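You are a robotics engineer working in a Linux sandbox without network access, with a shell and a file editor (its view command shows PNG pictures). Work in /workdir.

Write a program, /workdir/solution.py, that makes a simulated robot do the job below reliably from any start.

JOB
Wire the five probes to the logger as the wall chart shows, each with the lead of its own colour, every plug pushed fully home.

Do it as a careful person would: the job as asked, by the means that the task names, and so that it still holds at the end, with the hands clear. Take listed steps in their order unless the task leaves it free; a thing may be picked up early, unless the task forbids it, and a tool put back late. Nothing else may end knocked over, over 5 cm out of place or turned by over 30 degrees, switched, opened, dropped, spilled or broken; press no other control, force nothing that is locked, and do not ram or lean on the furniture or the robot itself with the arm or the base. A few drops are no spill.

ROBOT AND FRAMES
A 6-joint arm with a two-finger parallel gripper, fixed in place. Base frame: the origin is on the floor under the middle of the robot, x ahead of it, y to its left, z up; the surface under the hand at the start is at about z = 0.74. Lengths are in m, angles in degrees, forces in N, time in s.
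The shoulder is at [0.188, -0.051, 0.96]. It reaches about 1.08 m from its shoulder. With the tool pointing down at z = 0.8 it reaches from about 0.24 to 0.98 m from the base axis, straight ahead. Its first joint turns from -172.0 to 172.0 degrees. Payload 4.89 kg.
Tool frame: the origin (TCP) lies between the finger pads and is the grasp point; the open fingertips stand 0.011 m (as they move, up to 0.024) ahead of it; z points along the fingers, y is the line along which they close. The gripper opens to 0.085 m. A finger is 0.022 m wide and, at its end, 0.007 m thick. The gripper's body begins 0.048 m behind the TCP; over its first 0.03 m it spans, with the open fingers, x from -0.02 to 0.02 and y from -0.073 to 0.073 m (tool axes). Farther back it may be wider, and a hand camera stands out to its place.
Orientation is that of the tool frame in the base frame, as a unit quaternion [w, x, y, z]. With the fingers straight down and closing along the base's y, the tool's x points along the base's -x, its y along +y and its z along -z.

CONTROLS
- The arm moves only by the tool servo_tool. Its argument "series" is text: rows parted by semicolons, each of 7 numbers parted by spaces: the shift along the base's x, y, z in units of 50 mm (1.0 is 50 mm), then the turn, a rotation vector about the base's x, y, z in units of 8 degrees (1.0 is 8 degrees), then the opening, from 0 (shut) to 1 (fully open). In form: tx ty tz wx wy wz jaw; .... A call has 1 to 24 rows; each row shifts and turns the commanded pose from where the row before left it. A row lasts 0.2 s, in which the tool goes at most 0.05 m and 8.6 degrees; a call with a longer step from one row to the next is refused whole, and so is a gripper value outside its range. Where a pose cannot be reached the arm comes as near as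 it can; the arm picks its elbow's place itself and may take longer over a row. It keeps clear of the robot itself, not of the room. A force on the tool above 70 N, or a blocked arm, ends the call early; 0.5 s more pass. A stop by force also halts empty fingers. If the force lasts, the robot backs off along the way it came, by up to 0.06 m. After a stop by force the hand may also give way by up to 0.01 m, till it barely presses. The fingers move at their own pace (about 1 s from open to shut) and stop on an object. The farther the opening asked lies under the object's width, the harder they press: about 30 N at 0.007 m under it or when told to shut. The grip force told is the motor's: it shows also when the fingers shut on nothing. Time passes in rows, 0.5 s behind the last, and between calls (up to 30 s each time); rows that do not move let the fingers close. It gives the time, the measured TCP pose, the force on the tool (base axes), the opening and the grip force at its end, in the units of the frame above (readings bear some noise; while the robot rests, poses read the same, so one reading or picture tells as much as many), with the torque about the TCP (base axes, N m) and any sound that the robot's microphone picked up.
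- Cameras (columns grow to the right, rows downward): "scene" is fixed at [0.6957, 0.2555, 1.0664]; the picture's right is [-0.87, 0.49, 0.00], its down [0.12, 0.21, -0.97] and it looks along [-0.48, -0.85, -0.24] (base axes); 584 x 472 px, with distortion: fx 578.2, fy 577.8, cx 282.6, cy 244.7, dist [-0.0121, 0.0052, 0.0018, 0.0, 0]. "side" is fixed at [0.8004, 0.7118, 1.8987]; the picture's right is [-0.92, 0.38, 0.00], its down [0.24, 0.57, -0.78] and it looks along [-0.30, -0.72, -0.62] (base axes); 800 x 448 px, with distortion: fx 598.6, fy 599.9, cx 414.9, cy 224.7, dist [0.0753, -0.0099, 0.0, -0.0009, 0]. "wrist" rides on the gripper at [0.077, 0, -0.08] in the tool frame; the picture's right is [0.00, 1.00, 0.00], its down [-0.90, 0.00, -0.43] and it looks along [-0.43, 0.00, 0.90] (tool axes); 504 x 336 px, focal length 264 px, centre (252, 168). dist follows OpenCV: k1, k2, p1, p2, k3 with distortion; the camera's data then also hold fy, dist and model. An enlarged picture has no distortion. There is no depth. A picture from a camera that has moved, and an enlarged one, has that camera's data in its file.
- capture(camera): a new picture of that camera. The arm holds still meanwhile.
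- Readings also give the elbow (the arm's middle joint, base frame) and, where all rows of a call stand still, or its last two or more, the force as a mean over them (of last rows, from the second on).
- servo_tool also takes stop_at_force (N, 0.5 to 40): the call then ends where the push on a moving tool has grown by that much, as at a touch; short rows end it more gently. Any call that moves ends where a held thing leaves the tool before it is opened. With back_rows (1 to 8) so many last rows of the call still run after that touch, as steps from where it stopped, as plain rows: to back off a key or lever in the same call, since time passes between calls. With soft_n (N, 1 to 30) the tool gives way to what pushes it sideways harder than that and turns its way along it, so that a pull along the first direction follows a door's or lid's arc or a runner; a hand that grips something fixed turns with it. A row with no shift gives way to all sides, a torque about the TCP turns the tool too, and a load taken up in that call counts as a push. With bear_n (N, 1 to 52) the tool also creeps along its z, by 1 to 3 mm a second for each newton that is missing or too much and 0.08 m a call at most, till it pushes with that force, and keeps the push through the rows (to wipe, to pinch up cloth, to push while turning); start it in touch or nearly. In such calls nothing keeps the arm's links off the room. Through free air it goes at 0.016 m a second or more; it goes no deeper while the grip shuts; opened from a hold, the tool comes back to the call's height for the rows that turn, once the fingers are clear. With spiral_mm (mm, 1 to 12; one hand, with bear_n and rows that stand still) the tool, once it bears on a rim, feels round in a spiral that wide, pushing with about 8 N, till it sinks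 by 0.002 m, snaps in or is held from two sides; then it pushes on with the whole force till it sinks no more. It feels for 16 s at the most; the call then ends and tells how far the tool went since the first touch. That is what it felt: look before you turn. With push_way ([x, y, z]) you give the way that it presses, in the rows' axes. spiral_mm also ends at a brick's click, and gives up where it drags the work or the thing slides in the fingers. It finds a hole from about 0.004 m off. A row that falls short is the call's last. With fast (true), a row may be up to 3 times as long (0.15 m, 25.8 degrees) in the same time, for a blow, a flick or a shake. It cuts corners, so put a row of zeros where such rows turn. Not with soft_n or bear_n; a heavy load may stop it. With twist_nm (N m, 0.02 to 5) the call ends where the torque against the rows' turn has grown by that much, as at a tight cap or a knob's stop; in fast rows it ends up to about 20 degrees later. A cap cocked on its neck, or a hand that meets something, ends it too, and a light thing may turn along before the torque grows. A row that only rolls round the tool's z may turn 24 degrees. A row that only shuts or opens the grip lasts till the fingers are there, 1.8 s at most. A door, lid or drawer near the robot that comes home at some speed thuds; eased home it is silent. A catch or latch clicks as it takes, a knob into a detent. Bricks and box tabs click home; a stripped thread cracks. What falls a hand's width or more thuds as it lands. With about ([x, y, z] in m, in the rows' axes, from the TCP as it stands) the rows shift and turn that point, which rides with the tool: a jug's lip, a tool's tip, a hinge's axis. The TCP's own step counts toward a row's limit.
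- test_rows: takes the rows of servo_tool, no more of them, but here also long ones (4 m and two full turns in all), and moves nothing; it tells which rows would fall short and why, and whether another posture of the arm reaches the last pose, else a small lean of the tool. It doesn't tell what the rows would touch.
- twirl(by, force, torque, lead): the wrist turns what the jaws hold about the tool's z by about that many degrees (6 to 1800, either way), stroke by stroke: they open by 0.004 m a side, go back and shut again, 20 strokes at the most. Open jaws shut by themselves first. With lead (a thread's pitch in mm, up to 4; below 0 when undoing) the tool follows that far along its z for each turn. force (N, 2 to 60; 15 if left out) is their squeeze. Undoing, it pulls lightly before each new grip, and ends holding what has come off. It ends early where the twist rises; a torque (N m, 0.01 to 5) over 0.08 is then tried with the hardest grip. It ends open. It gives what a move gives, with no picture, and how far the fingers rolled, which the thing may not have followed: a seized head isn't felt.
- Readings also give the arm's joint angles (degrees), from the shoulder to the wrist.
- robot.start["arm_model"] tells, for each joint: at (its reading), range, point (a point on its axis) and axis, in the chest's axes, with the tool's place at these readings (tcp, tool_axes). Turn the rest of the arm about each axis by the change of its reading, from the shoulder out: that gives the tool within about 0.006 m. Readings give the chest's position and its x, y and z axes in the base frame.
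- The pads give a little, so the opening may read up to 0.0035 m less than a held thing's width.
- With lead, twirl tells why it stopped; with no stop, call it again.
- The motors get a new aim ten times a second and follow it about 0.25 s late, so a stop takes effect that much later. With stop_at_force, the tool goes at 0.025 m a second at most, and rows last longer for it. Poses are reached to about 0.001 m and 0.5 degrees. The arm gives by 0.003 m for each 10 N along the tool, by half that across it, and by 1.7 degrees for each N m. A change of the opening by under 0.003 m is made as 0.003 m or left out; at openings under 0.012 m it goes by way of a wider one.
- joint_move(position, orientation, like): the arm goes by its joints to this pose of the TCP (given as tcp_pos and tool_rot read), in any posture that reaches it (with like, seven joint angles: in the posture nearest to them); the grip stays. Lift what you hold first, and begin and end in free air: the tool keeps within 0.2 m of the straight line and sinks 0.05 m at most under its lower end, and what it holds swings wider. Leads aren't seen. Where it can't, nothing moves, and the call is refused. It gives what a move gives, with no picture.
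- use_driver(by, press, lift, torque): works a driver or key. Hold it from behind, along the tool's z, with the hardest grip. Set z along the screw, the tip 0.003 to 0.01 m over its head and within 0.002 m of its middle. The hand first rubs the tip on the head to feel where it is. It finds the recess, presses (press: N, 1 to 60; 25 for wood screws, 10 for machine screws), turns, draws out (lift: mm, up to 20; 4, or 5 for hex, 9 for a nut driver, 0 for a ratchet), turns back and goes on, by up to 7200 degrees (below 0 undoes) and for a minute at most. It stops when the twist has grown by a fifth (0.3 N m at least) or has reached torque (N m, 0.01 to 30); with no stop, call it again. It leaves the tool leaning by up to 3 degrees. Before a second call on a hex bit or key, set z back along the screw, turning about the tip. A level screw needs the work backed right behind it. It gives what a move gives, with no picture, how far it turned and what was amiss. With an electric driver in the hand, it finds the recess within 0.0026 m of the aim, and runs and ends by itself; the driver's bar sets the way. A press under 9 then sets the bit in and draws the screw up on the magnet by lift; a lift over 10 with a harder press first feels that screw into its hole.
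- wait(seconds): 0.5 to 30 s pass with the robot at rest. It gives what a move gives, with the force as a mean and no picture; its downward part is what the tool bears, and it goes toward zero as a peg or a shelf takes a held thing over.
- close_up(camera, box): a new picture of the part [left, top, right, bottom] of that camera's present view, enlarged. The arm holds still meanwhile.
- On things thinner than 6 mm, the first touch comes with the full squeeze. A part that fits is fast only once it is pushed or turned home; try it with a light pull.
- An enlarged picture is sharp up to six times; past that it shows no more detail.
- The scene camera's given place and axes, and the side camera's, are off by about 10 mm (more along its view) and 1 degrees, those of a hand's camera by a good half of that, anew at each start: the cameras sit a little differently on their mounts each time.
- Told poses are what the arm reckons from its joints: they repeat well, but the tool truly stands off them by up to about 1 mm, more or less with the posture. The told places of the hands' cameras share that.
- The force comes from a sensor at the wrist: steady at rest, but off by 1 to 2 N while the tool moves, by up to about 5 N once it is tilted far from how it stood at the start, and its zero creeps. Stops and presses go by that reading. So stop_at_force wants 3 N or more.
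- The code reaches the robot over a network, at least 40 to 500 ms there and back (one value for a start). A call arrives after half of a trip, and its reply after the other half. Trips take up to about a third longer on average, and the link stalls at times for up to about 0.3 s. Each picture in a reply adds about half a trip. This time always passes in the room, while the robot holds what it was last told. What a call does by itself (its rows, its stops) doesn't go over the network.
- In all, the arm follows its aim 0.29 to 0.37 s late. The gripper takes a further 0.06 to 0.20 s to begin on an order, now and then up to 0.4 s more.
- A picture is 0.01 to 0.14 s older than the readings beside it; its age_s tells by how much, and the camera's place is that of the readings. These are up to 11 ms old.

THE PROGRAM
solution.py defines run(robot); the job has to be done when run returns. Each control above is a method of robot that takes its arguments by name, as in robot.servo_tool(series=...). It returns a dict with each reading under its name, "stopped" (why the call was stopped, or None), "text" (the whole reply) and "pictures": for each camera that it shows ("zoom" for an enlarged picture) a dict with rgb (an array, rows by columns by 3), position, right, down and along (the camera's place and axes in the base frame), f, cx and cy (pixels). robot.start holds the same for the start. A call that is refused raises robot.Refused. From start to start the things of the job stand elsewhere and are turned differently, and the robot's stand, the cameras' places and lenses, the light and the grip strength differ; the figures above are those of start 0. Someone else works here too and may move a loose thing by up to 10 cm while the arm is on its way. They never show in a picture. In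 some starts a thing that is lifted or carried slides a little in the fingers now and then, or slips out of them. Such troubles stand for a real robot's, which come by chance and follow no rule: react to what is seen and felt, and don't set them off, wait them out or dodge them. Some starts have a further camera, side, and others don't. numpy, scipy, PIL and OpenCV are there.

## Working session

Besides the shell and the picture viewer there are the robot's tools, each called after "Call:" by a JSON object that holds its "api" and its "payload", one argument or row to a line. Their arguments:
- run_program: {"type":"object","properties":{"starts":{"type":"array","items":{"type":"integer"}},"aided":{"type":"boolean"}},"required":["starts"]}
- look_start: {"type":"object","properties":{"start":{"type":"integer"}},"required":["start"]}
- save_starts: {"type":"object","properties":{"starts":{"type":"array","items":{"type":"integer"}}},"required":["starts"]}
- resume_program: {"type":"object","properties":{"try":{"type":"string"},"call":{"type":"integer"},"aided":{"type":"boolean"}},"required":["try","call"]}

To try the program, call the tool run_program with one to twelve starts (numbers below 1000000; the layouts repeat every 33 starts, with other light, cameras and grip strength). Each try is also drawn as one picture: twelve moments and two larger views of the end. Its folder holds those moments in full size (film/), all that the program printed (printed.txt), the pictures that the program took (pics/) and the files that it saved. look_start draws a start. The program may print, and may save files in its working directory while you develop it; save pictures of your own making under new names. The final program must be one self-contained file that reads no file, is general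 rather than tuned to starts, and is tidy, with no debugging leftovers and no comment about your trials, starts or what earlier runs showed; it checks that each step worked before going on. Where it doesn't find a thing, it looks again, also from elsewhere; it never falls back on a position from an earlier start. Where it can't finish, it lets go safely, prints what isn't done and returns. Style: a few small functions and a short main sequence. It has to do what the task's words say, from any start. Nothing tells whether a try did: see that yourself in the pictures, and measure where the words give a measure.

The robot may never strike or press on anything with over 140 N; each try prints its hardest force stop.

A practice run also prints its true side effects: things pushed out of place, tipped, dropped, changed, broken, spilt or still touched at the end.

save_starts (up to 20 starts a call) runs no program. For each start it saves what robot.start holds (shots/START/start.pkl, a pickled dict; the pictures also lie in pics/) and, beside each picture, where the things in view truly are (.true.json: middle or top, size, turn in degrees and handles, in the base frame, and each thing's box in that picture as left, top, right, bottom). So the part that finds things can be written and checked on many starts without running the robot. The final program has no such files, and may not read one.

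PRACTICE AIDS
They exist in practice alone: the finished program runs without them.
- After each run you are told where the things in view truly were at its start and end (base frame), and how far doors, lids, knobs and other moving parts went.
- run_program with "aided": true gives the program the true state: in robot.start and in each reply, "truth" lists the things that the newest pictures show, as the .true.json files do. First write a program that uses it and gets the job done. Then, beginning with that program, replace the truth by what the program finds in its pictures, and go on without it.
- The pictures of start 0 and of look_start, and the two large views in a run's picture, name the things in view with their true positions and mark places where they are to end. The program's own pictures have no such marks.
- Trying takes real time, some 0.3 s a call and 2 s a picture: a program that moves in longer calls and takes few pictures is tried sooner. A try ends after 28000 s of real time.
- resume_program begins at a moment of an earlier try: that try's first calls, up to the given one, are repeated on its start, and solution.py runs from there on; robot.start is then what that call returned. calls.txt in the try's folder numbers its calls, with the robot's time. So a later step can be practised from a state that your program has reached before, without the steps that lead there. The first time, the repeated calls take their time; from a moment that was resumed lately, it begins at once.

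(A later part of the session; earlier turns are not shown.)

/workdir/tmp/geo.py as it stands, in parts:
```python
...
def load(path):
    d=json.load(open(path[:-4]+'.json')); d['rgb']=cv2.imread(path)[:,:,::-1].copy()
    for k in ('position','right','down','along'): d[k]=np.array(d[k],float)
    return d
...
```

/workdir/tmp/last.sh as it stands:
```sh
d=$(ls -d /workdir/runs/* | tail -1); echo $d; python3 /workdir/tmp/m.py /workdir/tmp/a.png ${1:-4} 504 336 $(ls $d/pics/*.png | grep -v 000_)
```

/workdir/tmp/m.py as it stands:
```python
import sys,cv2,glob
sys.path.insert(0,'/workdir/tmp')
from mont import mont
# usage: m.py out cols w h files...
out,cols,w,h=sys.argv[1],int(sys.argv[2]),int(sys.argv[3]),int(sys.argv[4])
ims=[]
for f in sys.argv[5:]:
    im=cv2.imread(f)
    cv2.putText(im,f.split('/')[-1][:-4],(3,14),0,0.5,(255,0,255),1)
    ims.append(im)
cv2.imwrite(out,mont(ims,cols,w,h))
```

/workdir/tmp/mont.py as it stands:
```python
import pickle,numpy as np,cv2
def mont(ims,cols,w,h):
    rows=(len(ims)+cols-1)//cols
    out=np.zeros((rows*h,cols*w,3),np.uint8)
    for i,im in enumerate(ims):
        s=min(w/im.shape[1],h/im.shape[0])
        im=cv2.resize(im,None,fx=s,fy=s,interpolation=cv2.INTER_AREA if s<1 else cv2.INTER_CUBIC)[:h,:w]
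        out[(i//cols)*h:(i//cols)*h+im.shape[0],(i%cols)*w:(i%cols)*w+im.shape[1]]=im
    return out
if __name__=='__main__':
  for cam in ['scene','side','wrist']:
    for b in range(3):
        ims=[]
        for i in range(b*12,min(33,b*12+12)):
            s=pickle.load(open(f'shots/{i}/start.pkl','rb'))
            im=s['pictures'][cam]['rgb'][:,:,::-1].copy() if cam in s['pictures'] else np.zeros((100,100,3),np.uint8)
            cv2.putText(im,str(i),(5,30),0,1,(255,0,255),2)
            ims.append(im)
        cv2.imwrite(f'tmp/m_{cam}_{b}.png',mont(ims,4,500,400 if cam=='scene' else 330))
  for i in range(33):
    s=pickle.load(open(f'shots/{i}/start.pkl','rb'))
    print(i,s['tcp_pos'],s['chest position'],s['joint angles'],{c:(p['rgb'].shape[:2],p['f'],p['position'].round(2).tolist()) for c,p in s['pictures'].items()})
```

View /workdir/tmp/a.png

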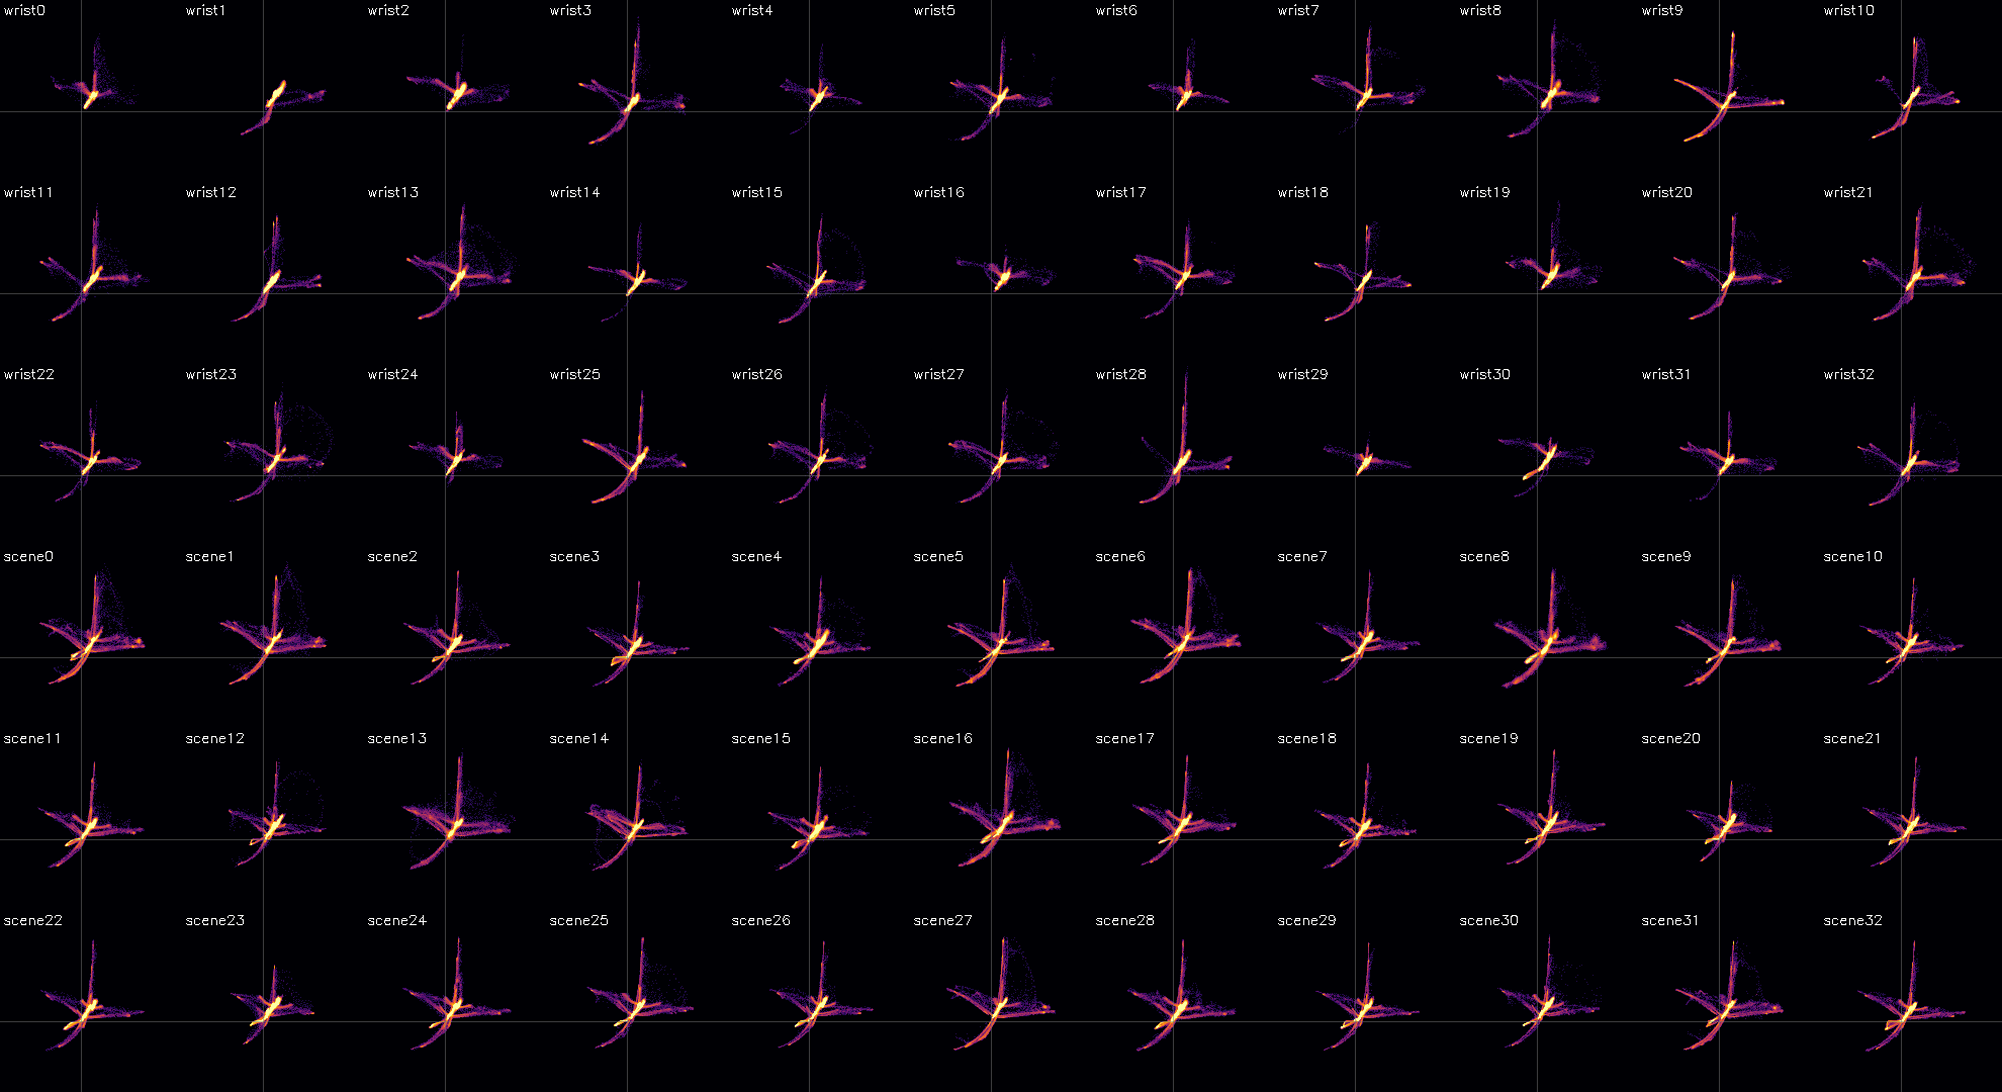

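```bash
cd /workdir; mkdir -p src; cat > src/a_base.py <<'E'
"""Wire the five probes to the logger as the wall chart shows."""
import itertools
from collections import namedtuple
from types import SimpleNamespace

import cv2
import numpy as np
from scipy import ndimage
from scipy.optimize import least_squares, linear_sum_assignment
from scipy.spatial import ConvexHull
from scipy.spatial.transform import Rotation

UP = np.array([0.0, 0.0, 1.0])
TABLE = 0.74
PITCH = 0.046
COLOURS = ("red", "yellow", "blue", "green", "white")
CHROMA = {"red": (1.25, -0.2), "yellow": (0.3, -1.45), "blue": (-0.6, 0.55), "green": (-0.7, -0.6)}


def unit(v):
    return np.asarray(v, float) / np.linalg.norm(v)


def way(heading):
    return np.array([np.cos(np.radians(heading)), np.sin(np.radians(heading)), 0.0])


def heading_of(v):
    return np.degrees(np.arctan2(v[1], v[0]))


def wrap(angle):
    return (angle + 180) % 360 - 180


class View:
    """A picture with its camera; mount corrects the camera's told place and axes."""

    def __init__(self, picture, mount=np.zeros(6)):
        self.picture, self.rgb, self.f = picture, picture["rgb"], picture["f"]
        self.focal = np.array([self.f, picture.get("fy", self.f)])
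        self.centre = np.array([picture["cx"], picture["cy"]])
        told = np.column_stack([picture[k] for k in ("right", "down", "along")])
        self.eye = np.asarray(picture["position"]) + told @ mount[:3]
        self.axes = told @ Rotation.from_rotvec(mount[3:]).as_matrix()

    def project(self, points):
        q = (points - self.eye) @ self.axes
        xy = q[..., :2] / np.maximum(q[..., 2:], 1e-4)
        k1, k2 = self.picture.get("dist", (0, 0))[:2]
        if k1 or k2:
            r2 = np.minimum((xy ** 2).sum(-1, keepdims=True), 1.5)
            xy = xy * (1 + k1 * r2 + k2 * r2 ** 2)
        return xy * self.focal + self.centre

    def sample(self, points, image=None, border=0):
        uv = np.clip(self.project(points) - 0.5, -9, 9999).astype(np.float32)
        image = self.rgb if image is None else image
        return cv2.remap(image, uv[..., 0], uv[..., 1], cv2.INTER_LINEAR, borderValue=border)


def grid(origin, across, down, us, vs):
    return origin + np.asarray(us)[None, :, None] * across + np.asarray(vs)[:, None, None] * down


def chroma(rgb, blur=0.7):
    logs = np.log(cv2.GaussianBlur(rgb.astype(np.float32), (0, 0), blur) + 8)
    return np.dstack([logs[..., 0] - logs[..., 1], logs[..., 2] - logs[..., 1]])


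def colour_share(ab, colour, ground=(0.22, -0.3)):
    """How far each pixel lies on the way from the ground's chroma to the colour's, 0 to 1."""
    arm = np.subtract(CHROMA[colour], ground)
    along, off = np.moveaxis((ab - ground) @ np.array([[arm[0], -arm[1]], [arm[1], arm[0]]]), -1, 0) / (arm @ arm)
    return np.clip((along - 1.2 * np.abs(off) - 0.2) / 0.3, 0, 1).astype(np.float32)
E
cat > src/b_rough.py <<'E'


def find_probe_row(view, res=0.004):
    """The middle of the probes' tops, the heading of their sockets and a score from 0 to 1."""
    span = np.arange(-1.1, 1.1, res)
    ground = grid(UP * (TABLE + 0.085), way(0), way(90), span, span)
    ab = chroma(view.rgb)
    tops = [cv2.blur(view.sample(ground, colour_share(ab, c)), (7, 7)) for c in CHROMA]
    spots = []
    for top in tops:
        rows, cols = np.nonzero(top[::2, ::2] > 0.5)
        spots.append(ground[rows * 2, cols * 2])
    best = (None, None, 0.0)
    if not all(len(s) for s in spots):
        return best
    for heading in range(0, 360, 3):
        ahead, right = way(heading), way(heading - 90)
        first = spots[0][spots[0] @ ahead > 0]
        if not len(first):
            continue

        def seen(k, shift):
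            at = (first + k * PITCH * right + shift * ahead)[:, 1::-1].T
            return ndimage.map_coordinates(tops[k], (at - span[0]) / res, order=1)

        fits = np.array([(seen(k, -0.008) + seen(k, 0.008)) / 2 - (seen(k, -0.06) + seen(k, 0.06)) / 2 for k in range(4)])
        score = (fits.mean(0) + fits.min(0)) / 2
        if score.max() > best[2]:
            best = (first[score.argmax()] + 2 * PITCH * right, heading, score.max())
    return best
E
cat src/a_base.py src/b_rough.py > tmp/sol.py
cat > tmp/t5.py <<'E'
import sys,pickle,json,time; sys.path.insert(0,'tmp')
from sol import *
np.set_printoptions(precision=3,suppress=True,linewidth=200)
for i in range(33):
    s=pickle.load(open(f'shots/{i}/start.pkl','rb')); t=time.time()
    tr=[x for c in s['pictures'] for x in json.load(open(f'shots/{i}/pics/000_{c}.true.json'))['things']]
    print(i,end=' ')
    for c,p in s['pictures'].items():
        m,h,sc=find_probe_row(View(p)); print(c,m if m is None else m[:2],h,round(sc,2),end=' | ')
    print(np.median([x['foot_top_z'][0] for x in tr if 'plug' in x['name']]),max(x['centre'][2] for x in tr if 'plug' in x['name']),min(x['tilt'] for x in tr if 'plug' in x['name']),set(x['name'] for x in tr if 'plug' not in x['name'] and 'lead' not in x['name']),round(time.time()-t,1))
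E
python3 tmp/t5.py
```

```text
0 scene [ 0.427 -0.453] 315 0.97 | wrist None None 0.0 | side [ 0.451 -0.437] 315 0.99 | 0.74 0.747 88 {'clipboard'} 0.5
1 scene [ 0.467 -0.661] 315 0.95 | wrist None None 0.0 | side [ 0.488 -0.61 ] 312 0.97 | 0.74 0.746 90 set() 0.4
2 scene [ 0.55  -0.544] 318 0.98 | wrist None None 0.0 | side [ 0.542 -0.536] 318 0.87 | 0.74 0.746 90 set() 0.4
3 scene [ 0.598 -0.52 ] 318 0.92 | wrist [ 0.573 -0.502] 309 0.93 | side [ 0.568 -0.506] 312 0.98 | 0.74 0.746 90 set() 0.4
4 scene [ 0.403 -0.581] 315 0.99 | wrist None None 0.0 | side [ 0.355 -0.573] 315 0.98 | 0.74 0.747 89 set() 0.4
5 scene [ 0.403 -0.581] 315 0.97 | wrist [ 0.385 -0.63 ] 348 0.56 | side [ 0.363 -0.613] 315 0.84 | 0.74 0.746 90 set() 0.4
6 scene [ 0.51  -0.488] 318 0.97 | wrist None None 0.0 | side [ 0.486 -0.496] 318 0.82 | 0.74 0.746 90 {'clipboard'} 0.4
7 scene [ 0.596 -0.136] 0 1.0 | wrist None None 0.0 | side [ 0.612 -0.136] 0 1.0 | 0.74 0.746 90 set() 0.4
8 scene [ 0.382 -0.576] 318 0.98 | wrist [ 0.395 -0.533] 315 0.97 | side [ 0.408 -0.53 ] 312 0.98 | 0.74 0.746 90 set() 0.5
9 scene [ 0.374 -0.472] 318 0.96 | wrist [ 0.379 -0.493] 315 0.95 | side [ 0.205 -0.502] 309 0.64 | 0.74 0.746 90 set() 0.4
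10 scene [ 0.448 -0.506] 312 0.97 | wrist None None 0.0 | side [ 0.411 -0.509] 315 0.97 | 0.74 0.746 90 set() 0.4
11 scene [ 0.523 -0.581] 315 0.98 | wrist [ 0.477 -0.558] 309 0.67 | side [ 0.502 -0.568] 318 0.97 | 0.74 0.746 90 set() 0.5
12 scene [ 0.483 -0.613] 315 0.98 | wrist None None 0.0 | side [ 0.443 -0.605] 315 0.96 | 0.74 0.746 90 set() 0.4
13 scene [ 0.435 -0.597] 315 0.94 | wrist [ 0.443 -0.573] 315 0.95 | side [ 0.451 -0.581] 315 0.99 | 0.74 0.747 86 set() 0.5
14 scene [ 0.486 -0.592] 318 0.6 | wrist None None 0.0 | side [ 0.523 -0.565] 315 0.97 | 0.74 0.746 90 set() 0.4
15 scene [ 0.462 -0.616] 318 0.96 | wrist [ 0.488 -0.61 ] 312 0.77 | side [ 0.467 -0.589] 315 0.96 | 0.74 0.746 90 set() 0.5
16 scene [ 0.47  -0.512] 318 0.97 | wrist None None 0.0 | side [ 0.456 -0.482] 312 0.97 | 0.74 0.747 89 {'clipboard'} 0.4
17 scene [ 0.4   -0.498] 312 0.97 | wrist None None 0.0 | side [ 0.371 -0.509] 315 0.99 | 0.74 0.747 89 set() 0.4
18 scene [ 0.398 -0.448] 318 0.97 | wrist [ 0.403 -0.477] 315 0.97 | side [ 0.384 -0.49 ] 312 0.98 | 0.74 0.746 90 set() 0.5
19 scene [ 0.539 -0.429] 315 0.97 | wrist None None 0.0 | side [ 0.491 -0.437] 315 0.99 | 0.74 0.746 90 set() 0.5
20 scene [ 0.462 -0.56 ] 318 0.98 | wrist [ 0.451 -0.573] 315 0.98 | side [ 0.435 -0.573] 315 0.99 | 0.74 0.747 88 set() 0.5
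21 scene [ 0.435 -0.429] 315 0.97 | wrist [ 0.44  -0.434] 312 0.96 | side [ 0.435 -0.437] 315 0.97 | 0.74 0.747 90 set() 0.4
22 scene [ 0.504 -0.498] 312 0.96 | wrist None None 0.0 | side [ 0.507 -0.501] 315 0.98 | 0.74 0.746 90 set() 0.4
23 scene [ 0.411 -0.533] 315 0.98 | wrist [ 0.408 -0.538] 312 0.98 | side [ 0.387 -0.541] 315 0.98 | 0.74 0.746 90 set() 0.4
24 scene [ 0.507 -0.485] 315 0.98 | wrist None None 0.0 | side [ 0.51  -0.504] 318 0.98 | 0.74 0.746 90 set() 0.4
25 scene [ 0.427 -0.429] 315 0.98 | wrist [ 0.435 -0.437] 315 0.96 | side [ 0.427 -0.437] 315 0.96 | 0.74 0.747 90 set() 0.4
26 scene [ 0.491 -0.533] 315 0.97 | wrist [ 0.462 -0.54 ] 330 0.63 | side [ 0.464 -0.538] 312 0.96 | 0.74 0.746 90 set() 0.4
27 scene [ 0.574 -0.52 ] 318 0.97 | wrist [ 0.566 -0.508] 330 0.69 | side [ 0.587 -0.517] 315 0.99 | 0.74 0.746 90 set() 0.4
28 scene [ 0.536 -0.474] 312 0.97 | wrist None None 0.0 | side [ 0.552 -0.474] 312 0.97 | 0.74 0.747 87 set() 0.4
29 scene [ 0.435 -0.429] 315 0.97 | wrist None None 0.0 | side [ 0.438 -0.432] 318 0.98 | 0.74 0.746 90 {'clipboard'} 0.4
30 scene [ 0.419 -0.501] 315 0.98 | wrist None None 0.0 | side [ 0.443 -0.485] 315 0.99 | 0.74 0.747 87 set() 0.3
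31 scene [ 0.451 -0.525] 315 0.94 | wrist None None 0.0 | side [ 0.478 -0.464] 318 0.97 | 0.74 0.746 90 set() 0.4
32 scene [ 0.414 -0.624] 318 0.96 | wrist [ 0.401 -0.614] 348 0.7 | side [ 0.403 -0.613] 315 0.97 | 0.74 0.746 90 set() 0.4
```

```bash
cd /workdir; cat > src/c_arm.py <<'E'


def attitude(heading, tilt=0.0):
    """Tool axes with the camera looking along heading; tilt swings the fingers forward from straight down."""
    return Rotation.from_euler("ZY", [heading, 180 - tilt], degrees=True).as_matrix()


class Arm:
    """Straight moves of a tool that is described by its place, heading and tilt."""

    def __init__(self, robot):
        self.robot, self.jaw, self.mount = robot, 1.0, np.zeros(6)
        self.note(robot.start)

    def note(self, reply):
        w, x, y, z = reply["tool_rot"]
        self.reply, self.at, self.axes = reply, np.array(reply["tcp_pos"]), Rotation.from_quat([x, y, z, w]).as_matrix()
        self.force, self.width, self.joints = np.array(reply["wrist_force"]), reply["grip_width"], reply["joint angles"]
        self.heading = heading_of(self.axes[:, 1]) - 90
        self.tilt = np.degrees(np.arctan2(self.axes[:, 2] @ way(self.heading), -self.axes[2, 2]))
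        return reply

    def rows(self, steps, **options):
        """Runs (shift, turn) steps; returns why they were stopped, if they were."""
        lines = [" ".join(f"{v:.4f}" for v in (*np.divide(shift, 0.05), *np.degrees(turn) / 8, self.jaw)) for shift, turn in steps]
        for i in range(0, len(lines), 24):
            if self.note(self.robot.servo_tool(series="; ".join(lines[i:i + 24]), **options))["stopped"]:
                break
        return self.reply["stopped"]

    def wrist_angle(self, at, heading):
        """The last joint's angle, between -180 and 180, with the tool at that place and heading."""
        def bearing(p):
            v = p - self.hub
            return heading_of(v) - np.degrees(np.arcsin(min(1, 0.127 / np.hypot(*v[:2]))))
        return wrap(self.joints[-1] + wrap(bearing(at) - bearing(self.at)) - (heading - self.heading))

    hub = np.array([0.06, 0, 0])

    def move(self, to=None, heading=None, tilt=0.0, step=0.04, **options):
        to = self.at if to is None else np.asarray(to, float)
        heading = self.heading if heading is None else heading
        turn = wrap(heading - self.heading)
        drift = self.wrist_angle(to, self.heading) - self.joints[-1]
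        turn += 360 * round((self.joints[-1] + wrap(drift) - turn) / 360)
        count = int(np.ceil(max(np.linalg.norm(to - self.at) / step, np.hypot(turn, tilt - self.tilt) / 7.5, 1)))
        poses = [attitude(self.heading + turn * k / count, self.tilt + (tilt - self.tilt) * k / count) for k in range(1, count + 1)]
        turns = [Rotation.from_matrix(b @ a.T).as_rotvec() for a, b in zip([self.axes] + poses, poses)]
        return self.rows([((to - self.at) / count, w) for w in turns], **options)

    def look(self, camera="wrist", box=None):
        if box is None:
            picture = self.robot.capture(camera=camera)["pictures"][camera]
        else:
            picture = self.robot.close_up(camera=camera, box=[int(round(b)) for b in box])["pictures"]["zoom"]
        return View(picture, self.mount if camera == "wrist" else np.zeros(6))

    def aim(self, target, heading, tilt, distance, below=0.0):
        """Puts the camera so that it sees target from that distance, `below` degrees under its picture's middle."""
        sight = np.radians(tilt + 25.5 + below)
        eye = target - distance * (np.sin(sight) * way(heading) - np.cos(sight) * UP)
        return self.move(eye - attitude(heading, tilt) @ [0.077, 0, -0.08], heading, tilt)
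E
cat src/a_base.py src/b_rough.py src/c_arm.py > solution.py; cat >> solution.py <<'E'
import time
np.set_printoptions(precision=4,suppress=True,linewidth=200)
def run(robot):
    a=Arm(robot); t0=time.time()
    m,h,sc=find_probe_row(View(robot.start['pictures']['scene']))
    n=way(h); t=way(h-90)
    def sh(tag): print(tag,a.reply['time_s'],round(time.time()-t0),a.at,round(a.heading,1),round(a.tilt,1),a.joints,a.reply['stopped'],a.reply.get('fell short'))
    p=m-n*.18+UP*.2
    if a.joints[4]<20:
        for q in (p, a.at):
          try:
            R=Rotation.from_matrix(attitude(h)).as_quat()
            r=robot.joint_move(position=q.tolist(),orientation=[R[3],*R[:3]],like=[-70,0,0,100,100,90,-25]); a.note(r); print(r['text']); break
          except robot.Refused as e: print('refused',e)
    a.move(p,h); sh('over')
    m,h,sc=find_probe_row(a.look()); print(m,h,sc)
    n=way(h); t=way(h-90)
    P=m-n*.025; P[2]=.801; L=P+t*.29; L[2]=.774
    for c in (P,L):
        for dh,tilt,dist,below in ((0,35,.26,0),(30,20,.22,5),(-30,20,.22,5),(0,0,.2,22)):
            a.aim(c,h+dh,tilt,dist,below); sh('view'); v=below*4.6
            a.look(box=[126,84+min(v,84),378,252+min(v,84)])
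    mid=(P+L)/2
    q=mid-n*.2; q[2]=1.25
    a.move(q,h,45); sh('chart'); a.look(); a.look(box=[84,0,420,224])
    for s in (.45,.15,-.15):
        q=P+t*s-n*.10; q[2]=1.0
        a.move(q,h,-12); sh('scan'); a.look(); a.look(box=[84,0,420,224])
E
```

```text
(no output)
```

Call:
{"api": "run_program", "payload": {
  "starts": [30,7,21]
}}

```text
start 30: the program crashed; ended at 7 s after 5 calls; force stops 0; side effects: none; picture: runs/009_start30/film.png
truly, at the start (base frame, m): red lead middle [0.171, -0.546, 0.743]; red plug middle [0.043, -0.655, 0.746], turned 169.0 degrees; red plug middle [0.056, -0.587, 0.746], turned 35.0 degrees; yellow lead middle [0.178, -0.574, 0.744]; yellow plug middle [0.185, -0.413, 0.746], turned 120.0 degrees; yellow plug middle [0.195, -0.452, 0.747], turned -89.0 degrees; blue lead middle [0.56, -0.252, 0.743]; blue plug middle [0.419, -0.163, 0.746], turned 142.0 degrees; blue plug middle [0.479, -0.16, 0.746], turned 114.0 degrees; green lead middle [0.016, -0.798, 0.743]; green plug middle [-0.118, -0.699, 0.746], turned 154.0 degrees; green plug middle [-0.057, -0.7, 0.746], turned 119.0 degrees; white lead middle [0.331, -0.533, 0.743]; white plug middle [0.397, -0.391, 0.746], turned 97.0 degrees; white plug middle [0.424, -0.445, 0.746], turned 52.0 degrees
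truly, at the end (base frame, m): red lead middle [0.171, -0.546, 0.743]; red plug middle [0.043, -0.655, 0.746], turned 169.0 degrees; red plug middle [0.056, -0.587, 0.746], turned 35.0 degrees; yellow lead middle [0.178, -0.574, 0.744]; yellow plug middle [0.185, -0.413, 0.746], turned 120.0 degrees; yellow plug middle [0.195, -0.452, 0.747], turned -89.0 degrees; blue lead middle [0.56, -0.252, 0.743]; blue plug middle [0.419, -0.163, 0.746], turned 142.0 degrees; blue plug middle [0.479, -0.16, 0.746], turned 114.0 degrees; green lead middle [0.016, -0.798, 0.743]; green plug middle [-0.118, -0.699, 0.746], turned 154.0 degrees; green plug middle [-0.057, -0.7, 0.746], turned 119.0 degrees; white lead middle [0.331, -0.533, 0.743]; white plug middle [0.397, -0.391, 0.746], turned 97.0 degrees; white plug middle [0.424, -0.445, 0.746], turned 52.0 degrees
refused it found no way there; nothing moved
refused it found no way there; nothing moved
over 6.9 6 [ 0.0867 -0.3692  1.0711] -194.8 -0.0 [115.4, -95.1, 0.0, 92.0, -3.2, 89.9, -49.8] None None
None None 0.0
AttributeError: 'NoneType' object has no attribute 'radians'

The above exception was the direct cause of the following exception:

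Traceback (most recent call last):
  File "solution.py", line 184, in run
    n=way(h); t=way(h-90)
  File "solution.py", line 25, in way
    return np.array([np.cos(np.radians(heading)), np.sin(np.radians(heading)), 0.0])
                            ~~~~~~~~~~^^^^^^^^^
TypeError: loop of ufunc does not support argument 0 of type NoneType which has no callable radians method

start 7: the program ran to its end; ended at 33 s after 30 calls; force stops 0; side effects: none; picture: runs/009_start7/film.png
truly, at the start (base frame, m): red lead middle [0.425, -0.426, 0.743]; red plug middle [0.495, -0.578, 0.746], turned -80.0 degrees; red plug middle [0.443, -0.548, 0.746], turned -69.0 degrees; yellow lead middle [0.311, -0.432, 0.743]; yellow plug middle [0.32, -0.265, 0.746], turned 61.0 degrees; yellow plug middle [0.352, -0.316, 0.746], turned 100.0 degrees; blue lead middle [0.545, 0.013, 0.743]; blue plug middle [0.383, -0.024, 0.746], turned -173.0 degrees; blue plug middle [0.423, 0.021, 0.746], turned 160.0 degrees; green lead middle [0.553, -0.651, 0.743]; green plug middle [0.403, -0.713, 0.746], turned -145.0 degrees; green plug middle [0.427, -0.657, 0.746], turned -175.0 degrees; white lead middle [0.543, -0.23, 0.743]; white plug middle [0.531, -0.064, 0.746], turned 105.0 degrees; white plug middle [0.569, -0.11, 0.746], turned 70.0 degrees
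truly, at the end (base frame, m): red lead middle [0.425, -0.426, 0.743]; red plug middle [0.495, -0.578, 0.746], turned -80.0 degrees; red plug middle [0.443, -0.548, 0.746], turned -69.0 degrees; yellow lead middle [0.311, -0.432, 0.743]; yellow plug middle [0.32, -0.265, 0.746], turned 61.0 degrees; yellow plug middle [0.352, -0.316, 0.746], turned 100.0 degrees; blue lead middle [0.545, 0.013, 0.743]; blue plug middle [0.383, -0.024, 0.746], turned -173.0 degrees; blue plug middle [0.423, 0.021, 0.746], turned 160.0 degrees; green lead middle [0.553, -0.651, 0.743]; green plug middle [0.403, -0.713, 0.746], turned -145.0 degrees; green plug middle [0.427, -0.657, 0.746], turned -175.0 degrees; white lead middle [0.543, -0.23, 0.743]; white plug middle [0.531, -0.064, 0.746], turned 105.0 degrees; white plug middle [0.569, -0.11, 0.746], turned 70.0 degrees
over 2.7 2 [ 0.416  -0.1364  1.0243] 0.0 0.0 [-41.5, -16.7, 0.0, 121.6, 104.9, 90.0, -41.5] None None
[ 0.62  -0.136  0.825] 0 0.91991377
view 4.7 5 [ 0.4777 -0.1363  0.9081] 0.1 34.9 [-51.6, -5.9, 0.0, 149.5, 167.1, 63.4, -46.1] None None
view 6.6 6 [ 0.5343 -0.1705  0.8916] 29.8 20.0 [-44.9, 7.2, 0.0, 126.8, 139.3, 70.7, -73.8] None None
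view 9.1 9 [ 0.5338 -0.1011  0.8929] -29.9 20.1 [-27.7, 4.6, 0.0, 134.8, 159.6, 90.7, 2.0] None None
view 11.0 11 [ 0.525  -0.1358  0.8557] 0.1 -0.1 [-32.4, 12.1, 0.0, 122.9, 134.8, 89.9, -32.5] None None
view 13.7 13 [ 0.4775 -0.4262  0.881 ] -0.2 35.0 [-72.0, 19.7, 0.0, 120.9, 153.2, 57.1, -68.1] None None
view 15.6 16 [ 0.5345 -0.4609  0.8644] 30.1 20.1 [-63.3, 30.4, 0.0, 95.9, 124.8, 70.0, -93.6] None None
view 18.3 18 [ 0.5344 -0.3912  0.8662] -30.3 20.0 [-55.4, 22.1, 0.0, 116.0, 156.4, 81.8, -23.9] None None
view 20.4 19 [ 0.5246 -0.4262  0.8285] 0.3 -0.1 [-54.8, 30.9, 0.0, 99.5, 130.2, 89.9, -55.2] None None
chart 23.9 22 [ 0.3948 -0.2807  1.2499] -0.3 45.2 [-84.2, -26.7, 0.0, 106.4, 86.1, 45.1, -81.3] None None
scan 27.1 25 [ 0.4955 -0.5862  0.9999] -0.2 -12.3 [-60.5, 38.2, 0.0, 58.6, 90.3, 100.5, -59.7] None None
scan 29.8 28 [ 0.494  -0.2866  1.0001] -0.2 -12.0 [-44.3, 10.3, 0.0, 98.5, 100.4, 98.6, -43.4] None None
scan 32.7 31 [0.495  0.0143 0.9999] 0.4 -11.6 [-14.3, -0.4, 0.0, 109.6, 97.9, 93.0, -14.3] None None

start 21: the program ran to its end; ended at 39 s after 30 calls; force stops 0; side effects: none; picture: runs/009_start21/film.png
truly, at the start (base frame, m): red lead middle [0.169, -0.51, 0.743]; red plug middle [0.111, -0.666, 0.746], turned -126.0 degrees; red plug middle [0.095, -0.608, 0.746], turned -112.0 degrees; yellow lead middle [0.279, -0.565, 0.79]; yellow plug middle [0.315, -0.425, 0.747], turned -119.0 degrees; yellow plug middle [0.329, -0.483, 0.746], turned 128.0 degrees; blue lead middle [0.471, -0.241, 0.743]; blue plug middle [0.337, -0.14, 0.746], turned 131.0 degrees; blue plug middle [0.395, -0.157, 0.746], turned 94.0 degrees; green lead middle [-0.016, -0.773, 0.743]; green plug middle [-0.13, -0.651, 0.746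], turned 128.0 degrees; green plug middle [-0.077, -0.679, 0.746], turned 69.0 degrees; white lead middle [0.309, -0.407, 0.743]; white plug middle [0.354, -0.301, 0.746], turned 110.0 degrees; white plug middle [0.375, -0.357, 0.746], turned -93.0 degrees
truly, at the end (base frame, m): red lead middle [0.169, -0.51, 0.743]; red plug middle [0.111, -0.666, 0.746], turned -126.0 degrees; red plug middle [0.095, -0.608, 0.746], turned -112.0 degrees; yellow lead middle [0.279, -0.565, 0.79]; yellow plug middle [0.315, -0.425, 0.747], turned -119.0 degrees; yellow plug middle [0.329, -0.483, 0.746], turned 128.0 degrees; blue lead middle [0.471, -0.241, 0.743]; blue plug middle [0.337, -0.14, 0.746], turned 131.0 degrees; blue plug middle [0.395, -0.157, 0.746], turned 94.0 degrees; green lead middle [-0.016, -0.773, 0.743]; green plug middle [-0.13, -0.651, 0.746], turned 128.0 degrees; green plug middle [-0.077, -0.679, 0.746], turned 69.0 degrees; white lead middle [0.309, -0.407, 0.743]; white plug middle [0.354, -0.301, 0.746], turned 110.0 degrees; white plug middle [0.375, -0.357, 0.746], turned -93.0 degrees
over 2.2 1 [ 0.3077 -0.3015  1.0248] -45.0 0.0 [-70.7, -15.3, 0.0, 120.6, 105.4, 90.1, -25.5] None None
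[ 0.4384 -0.4324  0.825 ] 318 0.91210854
view 4.8 4 [ 0.333  -0.3374  0.9077] -42.1 34.9 [-82.1, -5.8, 0.0, 151.5, 173.8, 68.3, -34.5] None None
view 7.1 7 [ 0.3516 -0.4002  0.8919] -11.6 20.3 [-79.2, 5.4, 0.0, 129.6, 143.0, 71.4, -66.2] None None
view 10.2 9 [ 0.3977 -0.3495  0.8922] -72.3 19.8 [-59.8, 5.5, 0.0, 133.5, 158.4, 94.3, 11.7] None None
view 12.7 12 [ 0.368  -0.3682  0.8564] -41.9 0.0 [-66.4, 11.5, 0.0, 123.7, 135.1, 89.8, -24.5] None None
view 16.6 16 [ 0.1385 -0.5529  0.8804] -42.1 35.0 [-109.9, 15.4, 0.0, 128.5, 158.8, 58.0, -63.4] None None
view 19.8 18 [ 0.1576 -0.617   0.865 ] -12.0 20.0 [-101.3, 25.6, 0.0, 104.2, 130.1, 70.0, -89.3] None None
view 22.7 20 [ 0.2032 -0.5642  0.8652] -71.8 20.0 [-92.0, 18.8, 0.0, 121.6, 159.3, 83.2, -19.1] None None
view 25.1 23 [ 0.174  -0.5837  0.8285] -41.9 -0.3 [-91.8, 27.1, 0.0, 106.0, 133.1, 90.3, -49.9] None None
chart 28.0 25 [ 0.1742 -0.463   1.0907] -42.0 28.0 [-105.7, -15.8, 0.0, 118.7, 116.4, 65.2, -60.8] None None
scan 31.2 28 [ 0.0449 -0.6829  0.9998] -42.4 -12.1 [-99.1, 31.5, 0.0, 69.3, 93.7, 99.8, -56.2] None None
scan 34.6 31 [ 0.2446 -0.4597  0.9995] -41.9 -11.7 [-80.0, 7.1, 0.0, 102.2, 100.6, 97.7, -37.5] None None
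scan 38.0 34 [ 0.4462 -0.2372  1.0004] -41.9 -11.8 [-48.2, 2.0, 0.0, 106.9, 97.1, 91.0, -6.3] None None
```

```bash
cd /workdir; for d in $(ls -d runs/* | tail -3); do echo $d; cat $d/printed.txt; done;  bash tmp/last.sh
```

```text
runs/009_start21
over 2.2 1 [ 0.3077 -0.3015  1.0248] -45.0 0.0 [-70.7, -15.3, 0.0, 120.6, 105.4, 90.1, -25.5] None None
[ 0.4384 -0.4324  0.825 ] 318 0.91210854
view 4.8 4 [ 0.333  -0.3374  0.9077] -42.1 34.9 [-82.1, -5.8, 0.0, 151.5, 173.8, 68.3, -34.5] None None
view 7.1 7 [ 0.3516 -0.4002  0.8919] -11.6 20.3 [-79.2, 5.4, 0.0, 129.6, 143.0, 71.4, -66.2] None None
view 10.2 9 [ 0.3977 -0.3495  0.8922] -72.3 19.8 [-59.8, 5.5, 0.0, 133.5, 158.4, 94.3, 11.7] None None
view 12.7 12 [ 0.368  -0.3682  0.8564] -41.9 0.0 [-66.4, 11.5, 0.0, 123.7, 135.1, 89.8, -24.5] None None
view 16.6 16 [ 0.1385 -0.5529  0.8804] -42.1 35.0 [-109.9, 15.4, 0.0, 128.5, 158.8, 58.0, -63.4] None None
view 19.8 18 [ 0.1576 -0.617   0.865 ] -12.0 20.0 [-101.3, 25.6, 0.0, 104.2, 130.1, 70.0, -89.3] None None
view 22.7 20 [ 0.2032 -0.5642  0.8652] -71.8 20.0 [-92.0, 18.8, 0.0, 121.6, 159.3, 83.2, -19.1] None None
view 25.1 23 [ 0.174  -0.5837  0.8285] -41.9 -0.3 [-91.8, 27.1, 0.0, 106.0, 133.1, 90.3, -49.9] None None
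chart 28.0 25 [ 0.1742 -0.463   1.0907] -42.0 28.0 [-105.7, -15.8, 0.0, 118.7, 116.4, 65.2, -60.8] None None
scan 31.2 28 [ 0.0449 -0.6829  0.9998] -42.4 -12.1 [-99.1, 31.5, 0.0, 69.3, 93.7, 99.8, -56.2] None None
scan 34.6 31 [ 0.2446 -0.4597  0.9995] -41.9 -11.7 [-80.0, 7.1, 0.0, 102.2, 100.6, 97.7, -37.5] None None
scan 38.0 34 [ 0.4462 -0.2372  1.0004] -41.9 -11.8 [-48.2, 2.0, 0.0, 106.9, 97.1, 91.0, -6.3] None None
runs/009_start30
refused it found no way there; nothing moved
refused it found no way there; nothing moved
over 6.9 6 [ 0.0867 -0.3692  1.0711] -194.8 -0.0 [115.4, -95.1, 0.0, 92.0, -3.2, 89.9, -49.8] None None
None None 0.0
AttributeError: 'NoneType' object has no attribute 'radians'

The above exception was the direct cause of the following exception:

Traceback (most recent call last):
  File "solution.py", line 184, in run
    n=way(h); t=way(h-90)
  File "solution.py", line 25, in way
    return np.array([np.cos(np.radians(heading)), np.sin(np.radians(heading)), 0.0])
                            ~~~~~~~~~~^^^^^^^^^
TypeError: loop of ufunc does not support argument 0 of type NoneType which has no callable radians method
runs/009_start7
over 2.7 2 [ 0.416  -0.1364  1.0243] 0.0 0.0 [-41.5, -16.7, 0.0, 121.6, 104.9, 90.0, -41.5] None None
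[ 0.62  -0.136  0.825] 0 0.91991377
view 4.7 5 [ 0.4777 -0.1363  0.9081] 0.1 34.9 [-51.6, -5.9, 0.0, 149.5, 167.1, 63.4, -46.1] None None
view 6.6 6 [ 0.5343 -0.1705  0.8916] 29.8 20.0 [-44.9, 7.2, 0.0, 126.8, 139.3, 70.7, -73.8] None None
view 9.1 9 [ 0.5338 -0.1011  0.8929] -29.9 20.1 [-27.7, 4.6, 0.0, 134.8, 159.6, 90.7, 2.0] None None
view 11.0 11 [ 0.525  -0.1358  0.8557] 0.1 -0.1 [-32.4, 12.1, 0.0, 122.9, 134.8, 89.9, -32.5] None None
view 13.7 13 [ 0.4775 -0.4262  0.881 ] -0.2 35.0 [-72.0, 19.7, 0.0, 120.9, 153.2, 57.1, -68.1] None None
view 15.6 16 [ 0.5345 -0.4609  0.8644] 30.1 20.1 [-63.3, 30.4, 0.0, 95.9, 124.8, 70.0, -93.6] None None
view 18.3 18 [ 0.5344 -0.3912  0.8662] -30.3 20.0 [-55.4, 22.1, 0.0, 116.0, 156.4, 81.8, -23.9] None None
view 20.4 19 [ 0.5246 -0.4262  0.8285] 0.3 -0.1 [-54.8, 30.9, 0.0, 99.5, 130.2, 89.9, -55.2] None None
chart 23.9 22 [ 0.3948 -0.2807  1.2499] -0.3 45.2 [-84.2, -26.7, 0.0, 106.4, 86.1, 45.1, -81.3] None None
scan 27.1 25 [ 0.4955 -0.5862  0.9999] -0.2 -12.3 [-60.5, 38.2, 0.0, 58.6, 90.3, 100.5, -59.7] None None
scan 29.8 28 [ 0.494  -0.2866  1.0001] -0.2 -12.0 [-44.3, 10.3, 0.0, 98.5, 100.4, 98.6, -43.4] None None
scan 32.7 31 [0.495  0.0143 0.9999] 0.4 -11.6 [-14.3, -0.4, 0.0, 109.6, 97.9, 93.0, -14.3] None None
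/workdir/runs/009_start7
```

View /workdir/tmp/a.png

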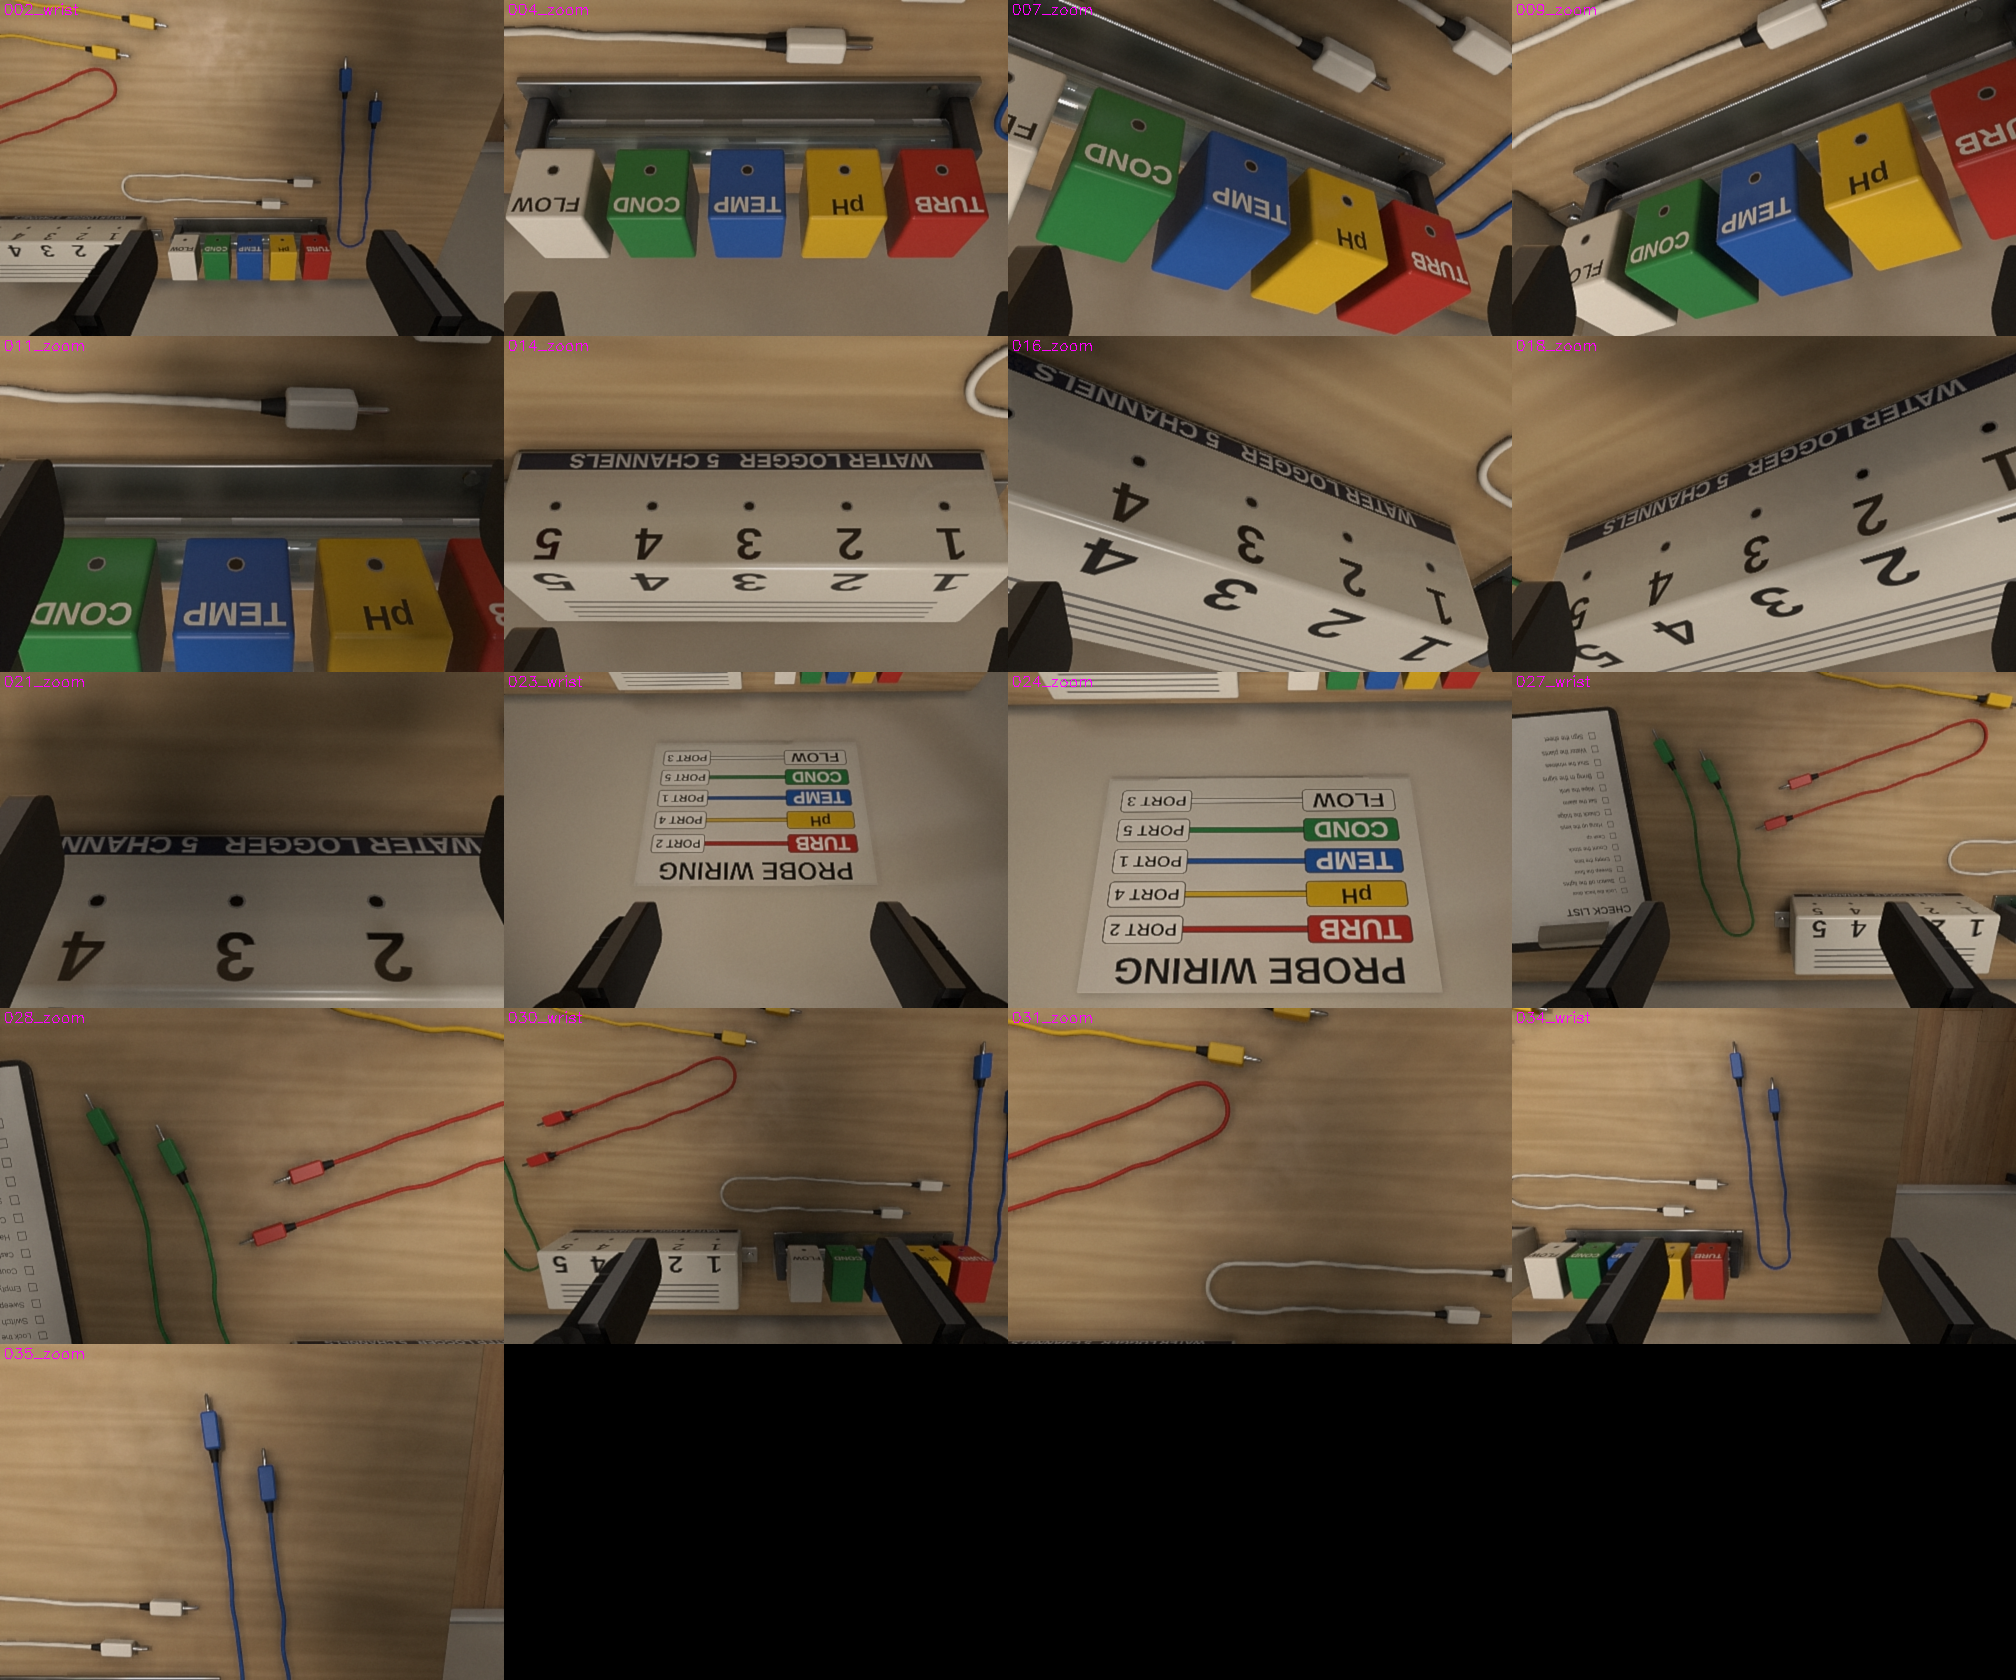

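```bash
cd /workdir; python3 tmp/m.py tmp/a.png 3 660 440 shots/30/pics/000_side.png shots/30/pics/000_scene.png runs/009_start21/film/08*.png runs/009_start21/film/09*.png shots/21/pics/000_side.png shots/22/pics/000_side.png; python3 -c "
import pickle
s=pickle.load(open('shots/30/start.pkl','rb')); print(s['arm_model'], s['elbow'])"
cat src/a_base.py src/b_rough.py src/c_arm.py > solution.py; cat >> solution.py <<'E'
import time
np.set_printoptions(precision=4,suppress=True,linewidth=200)
def run(robot):
    a=Arm(robot); t0=time.time()
    def sh(tag): print(tag,a.reply['time_s'],round(time.time()-t0),a.at,round(a.heading,1),round(a.tilt,1),a.joints,a.reply['stopped'],[l for l in a.reply['text'].split('\n') if 'short' in l])
    def jm(q,h,like):
        try:
            R=Rotation.from_matrix(attitude(h)).as_quat()
            a.note(robot.joint_move(position=list(q),orientation=[R[3],*R[:3]],like=like)); sh('jm'); return True
        except robot.Refused as e: print('refused',e)
    if a.joints[4]>20:
        a.move([0.174,-0.5837,0.8285],-42); sh('a')
        a.move([0.174,-0.39,1.25],-42,45); sh('b'); print(a.reply['text'])
        return
    j1=a.joints[0]; u=way(j1); l=way(j1+90)
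    print((a.at-a.hub)@u,(a.at-a.hub)@l)
    a.move(a.at+UP*.15); sh('up')
    for k in range(12):
        a.move(a.at+u*.06); sh('in')
        if jm([.31,-.31,1.2],-45,[-70,0,0,100,100,90,-25]): break
E
```

```text
{'at': [80.0, -88.84, 0.0, 79.11, -9.7, 90.0, 80.02], 'range': [[-170.0, 170.0], [-95.0, 112.0], [0.0, 0.0], [2.0, 164.0], [-66.0, 273.0], [-170.0, 170.0], [-175.0, 175.0]], 'point': [[0.06, 0.0, 0.0], [-0.0759, 0.024, 0.0], [-0.0759, 0.024, 0.0], [-0.0207, -0.4172, 0.0086], [-0.0322, -0.4825, 0.395], [-0.1573, -0.4604, 0.395], [-0.1399, -0.3619, 0.295]], 'axis': [[0.0, 0.0, 1.0], [-0.9848, 0.1737, 0.0], [0.0, 0.0, 0.0], [-0.9848, 0.1737, 0.0], [0.9848, -0.1737, 0.0], [-0.1737, -0.9848, -0.0005], [0.0001, 0.0005, -1.0]], 'slides': [False, False, False, False, False, False, False], 'tcp': [-0.1399, -0.3618, 0.153], 'tool_axes': [[-1.0, 0.0003, -0.0001], [0.0003, 1.0, 0.0005], [0.0001, 0.0005, -1.0]]} [-0.0211, -0.4169, 0.969]
```

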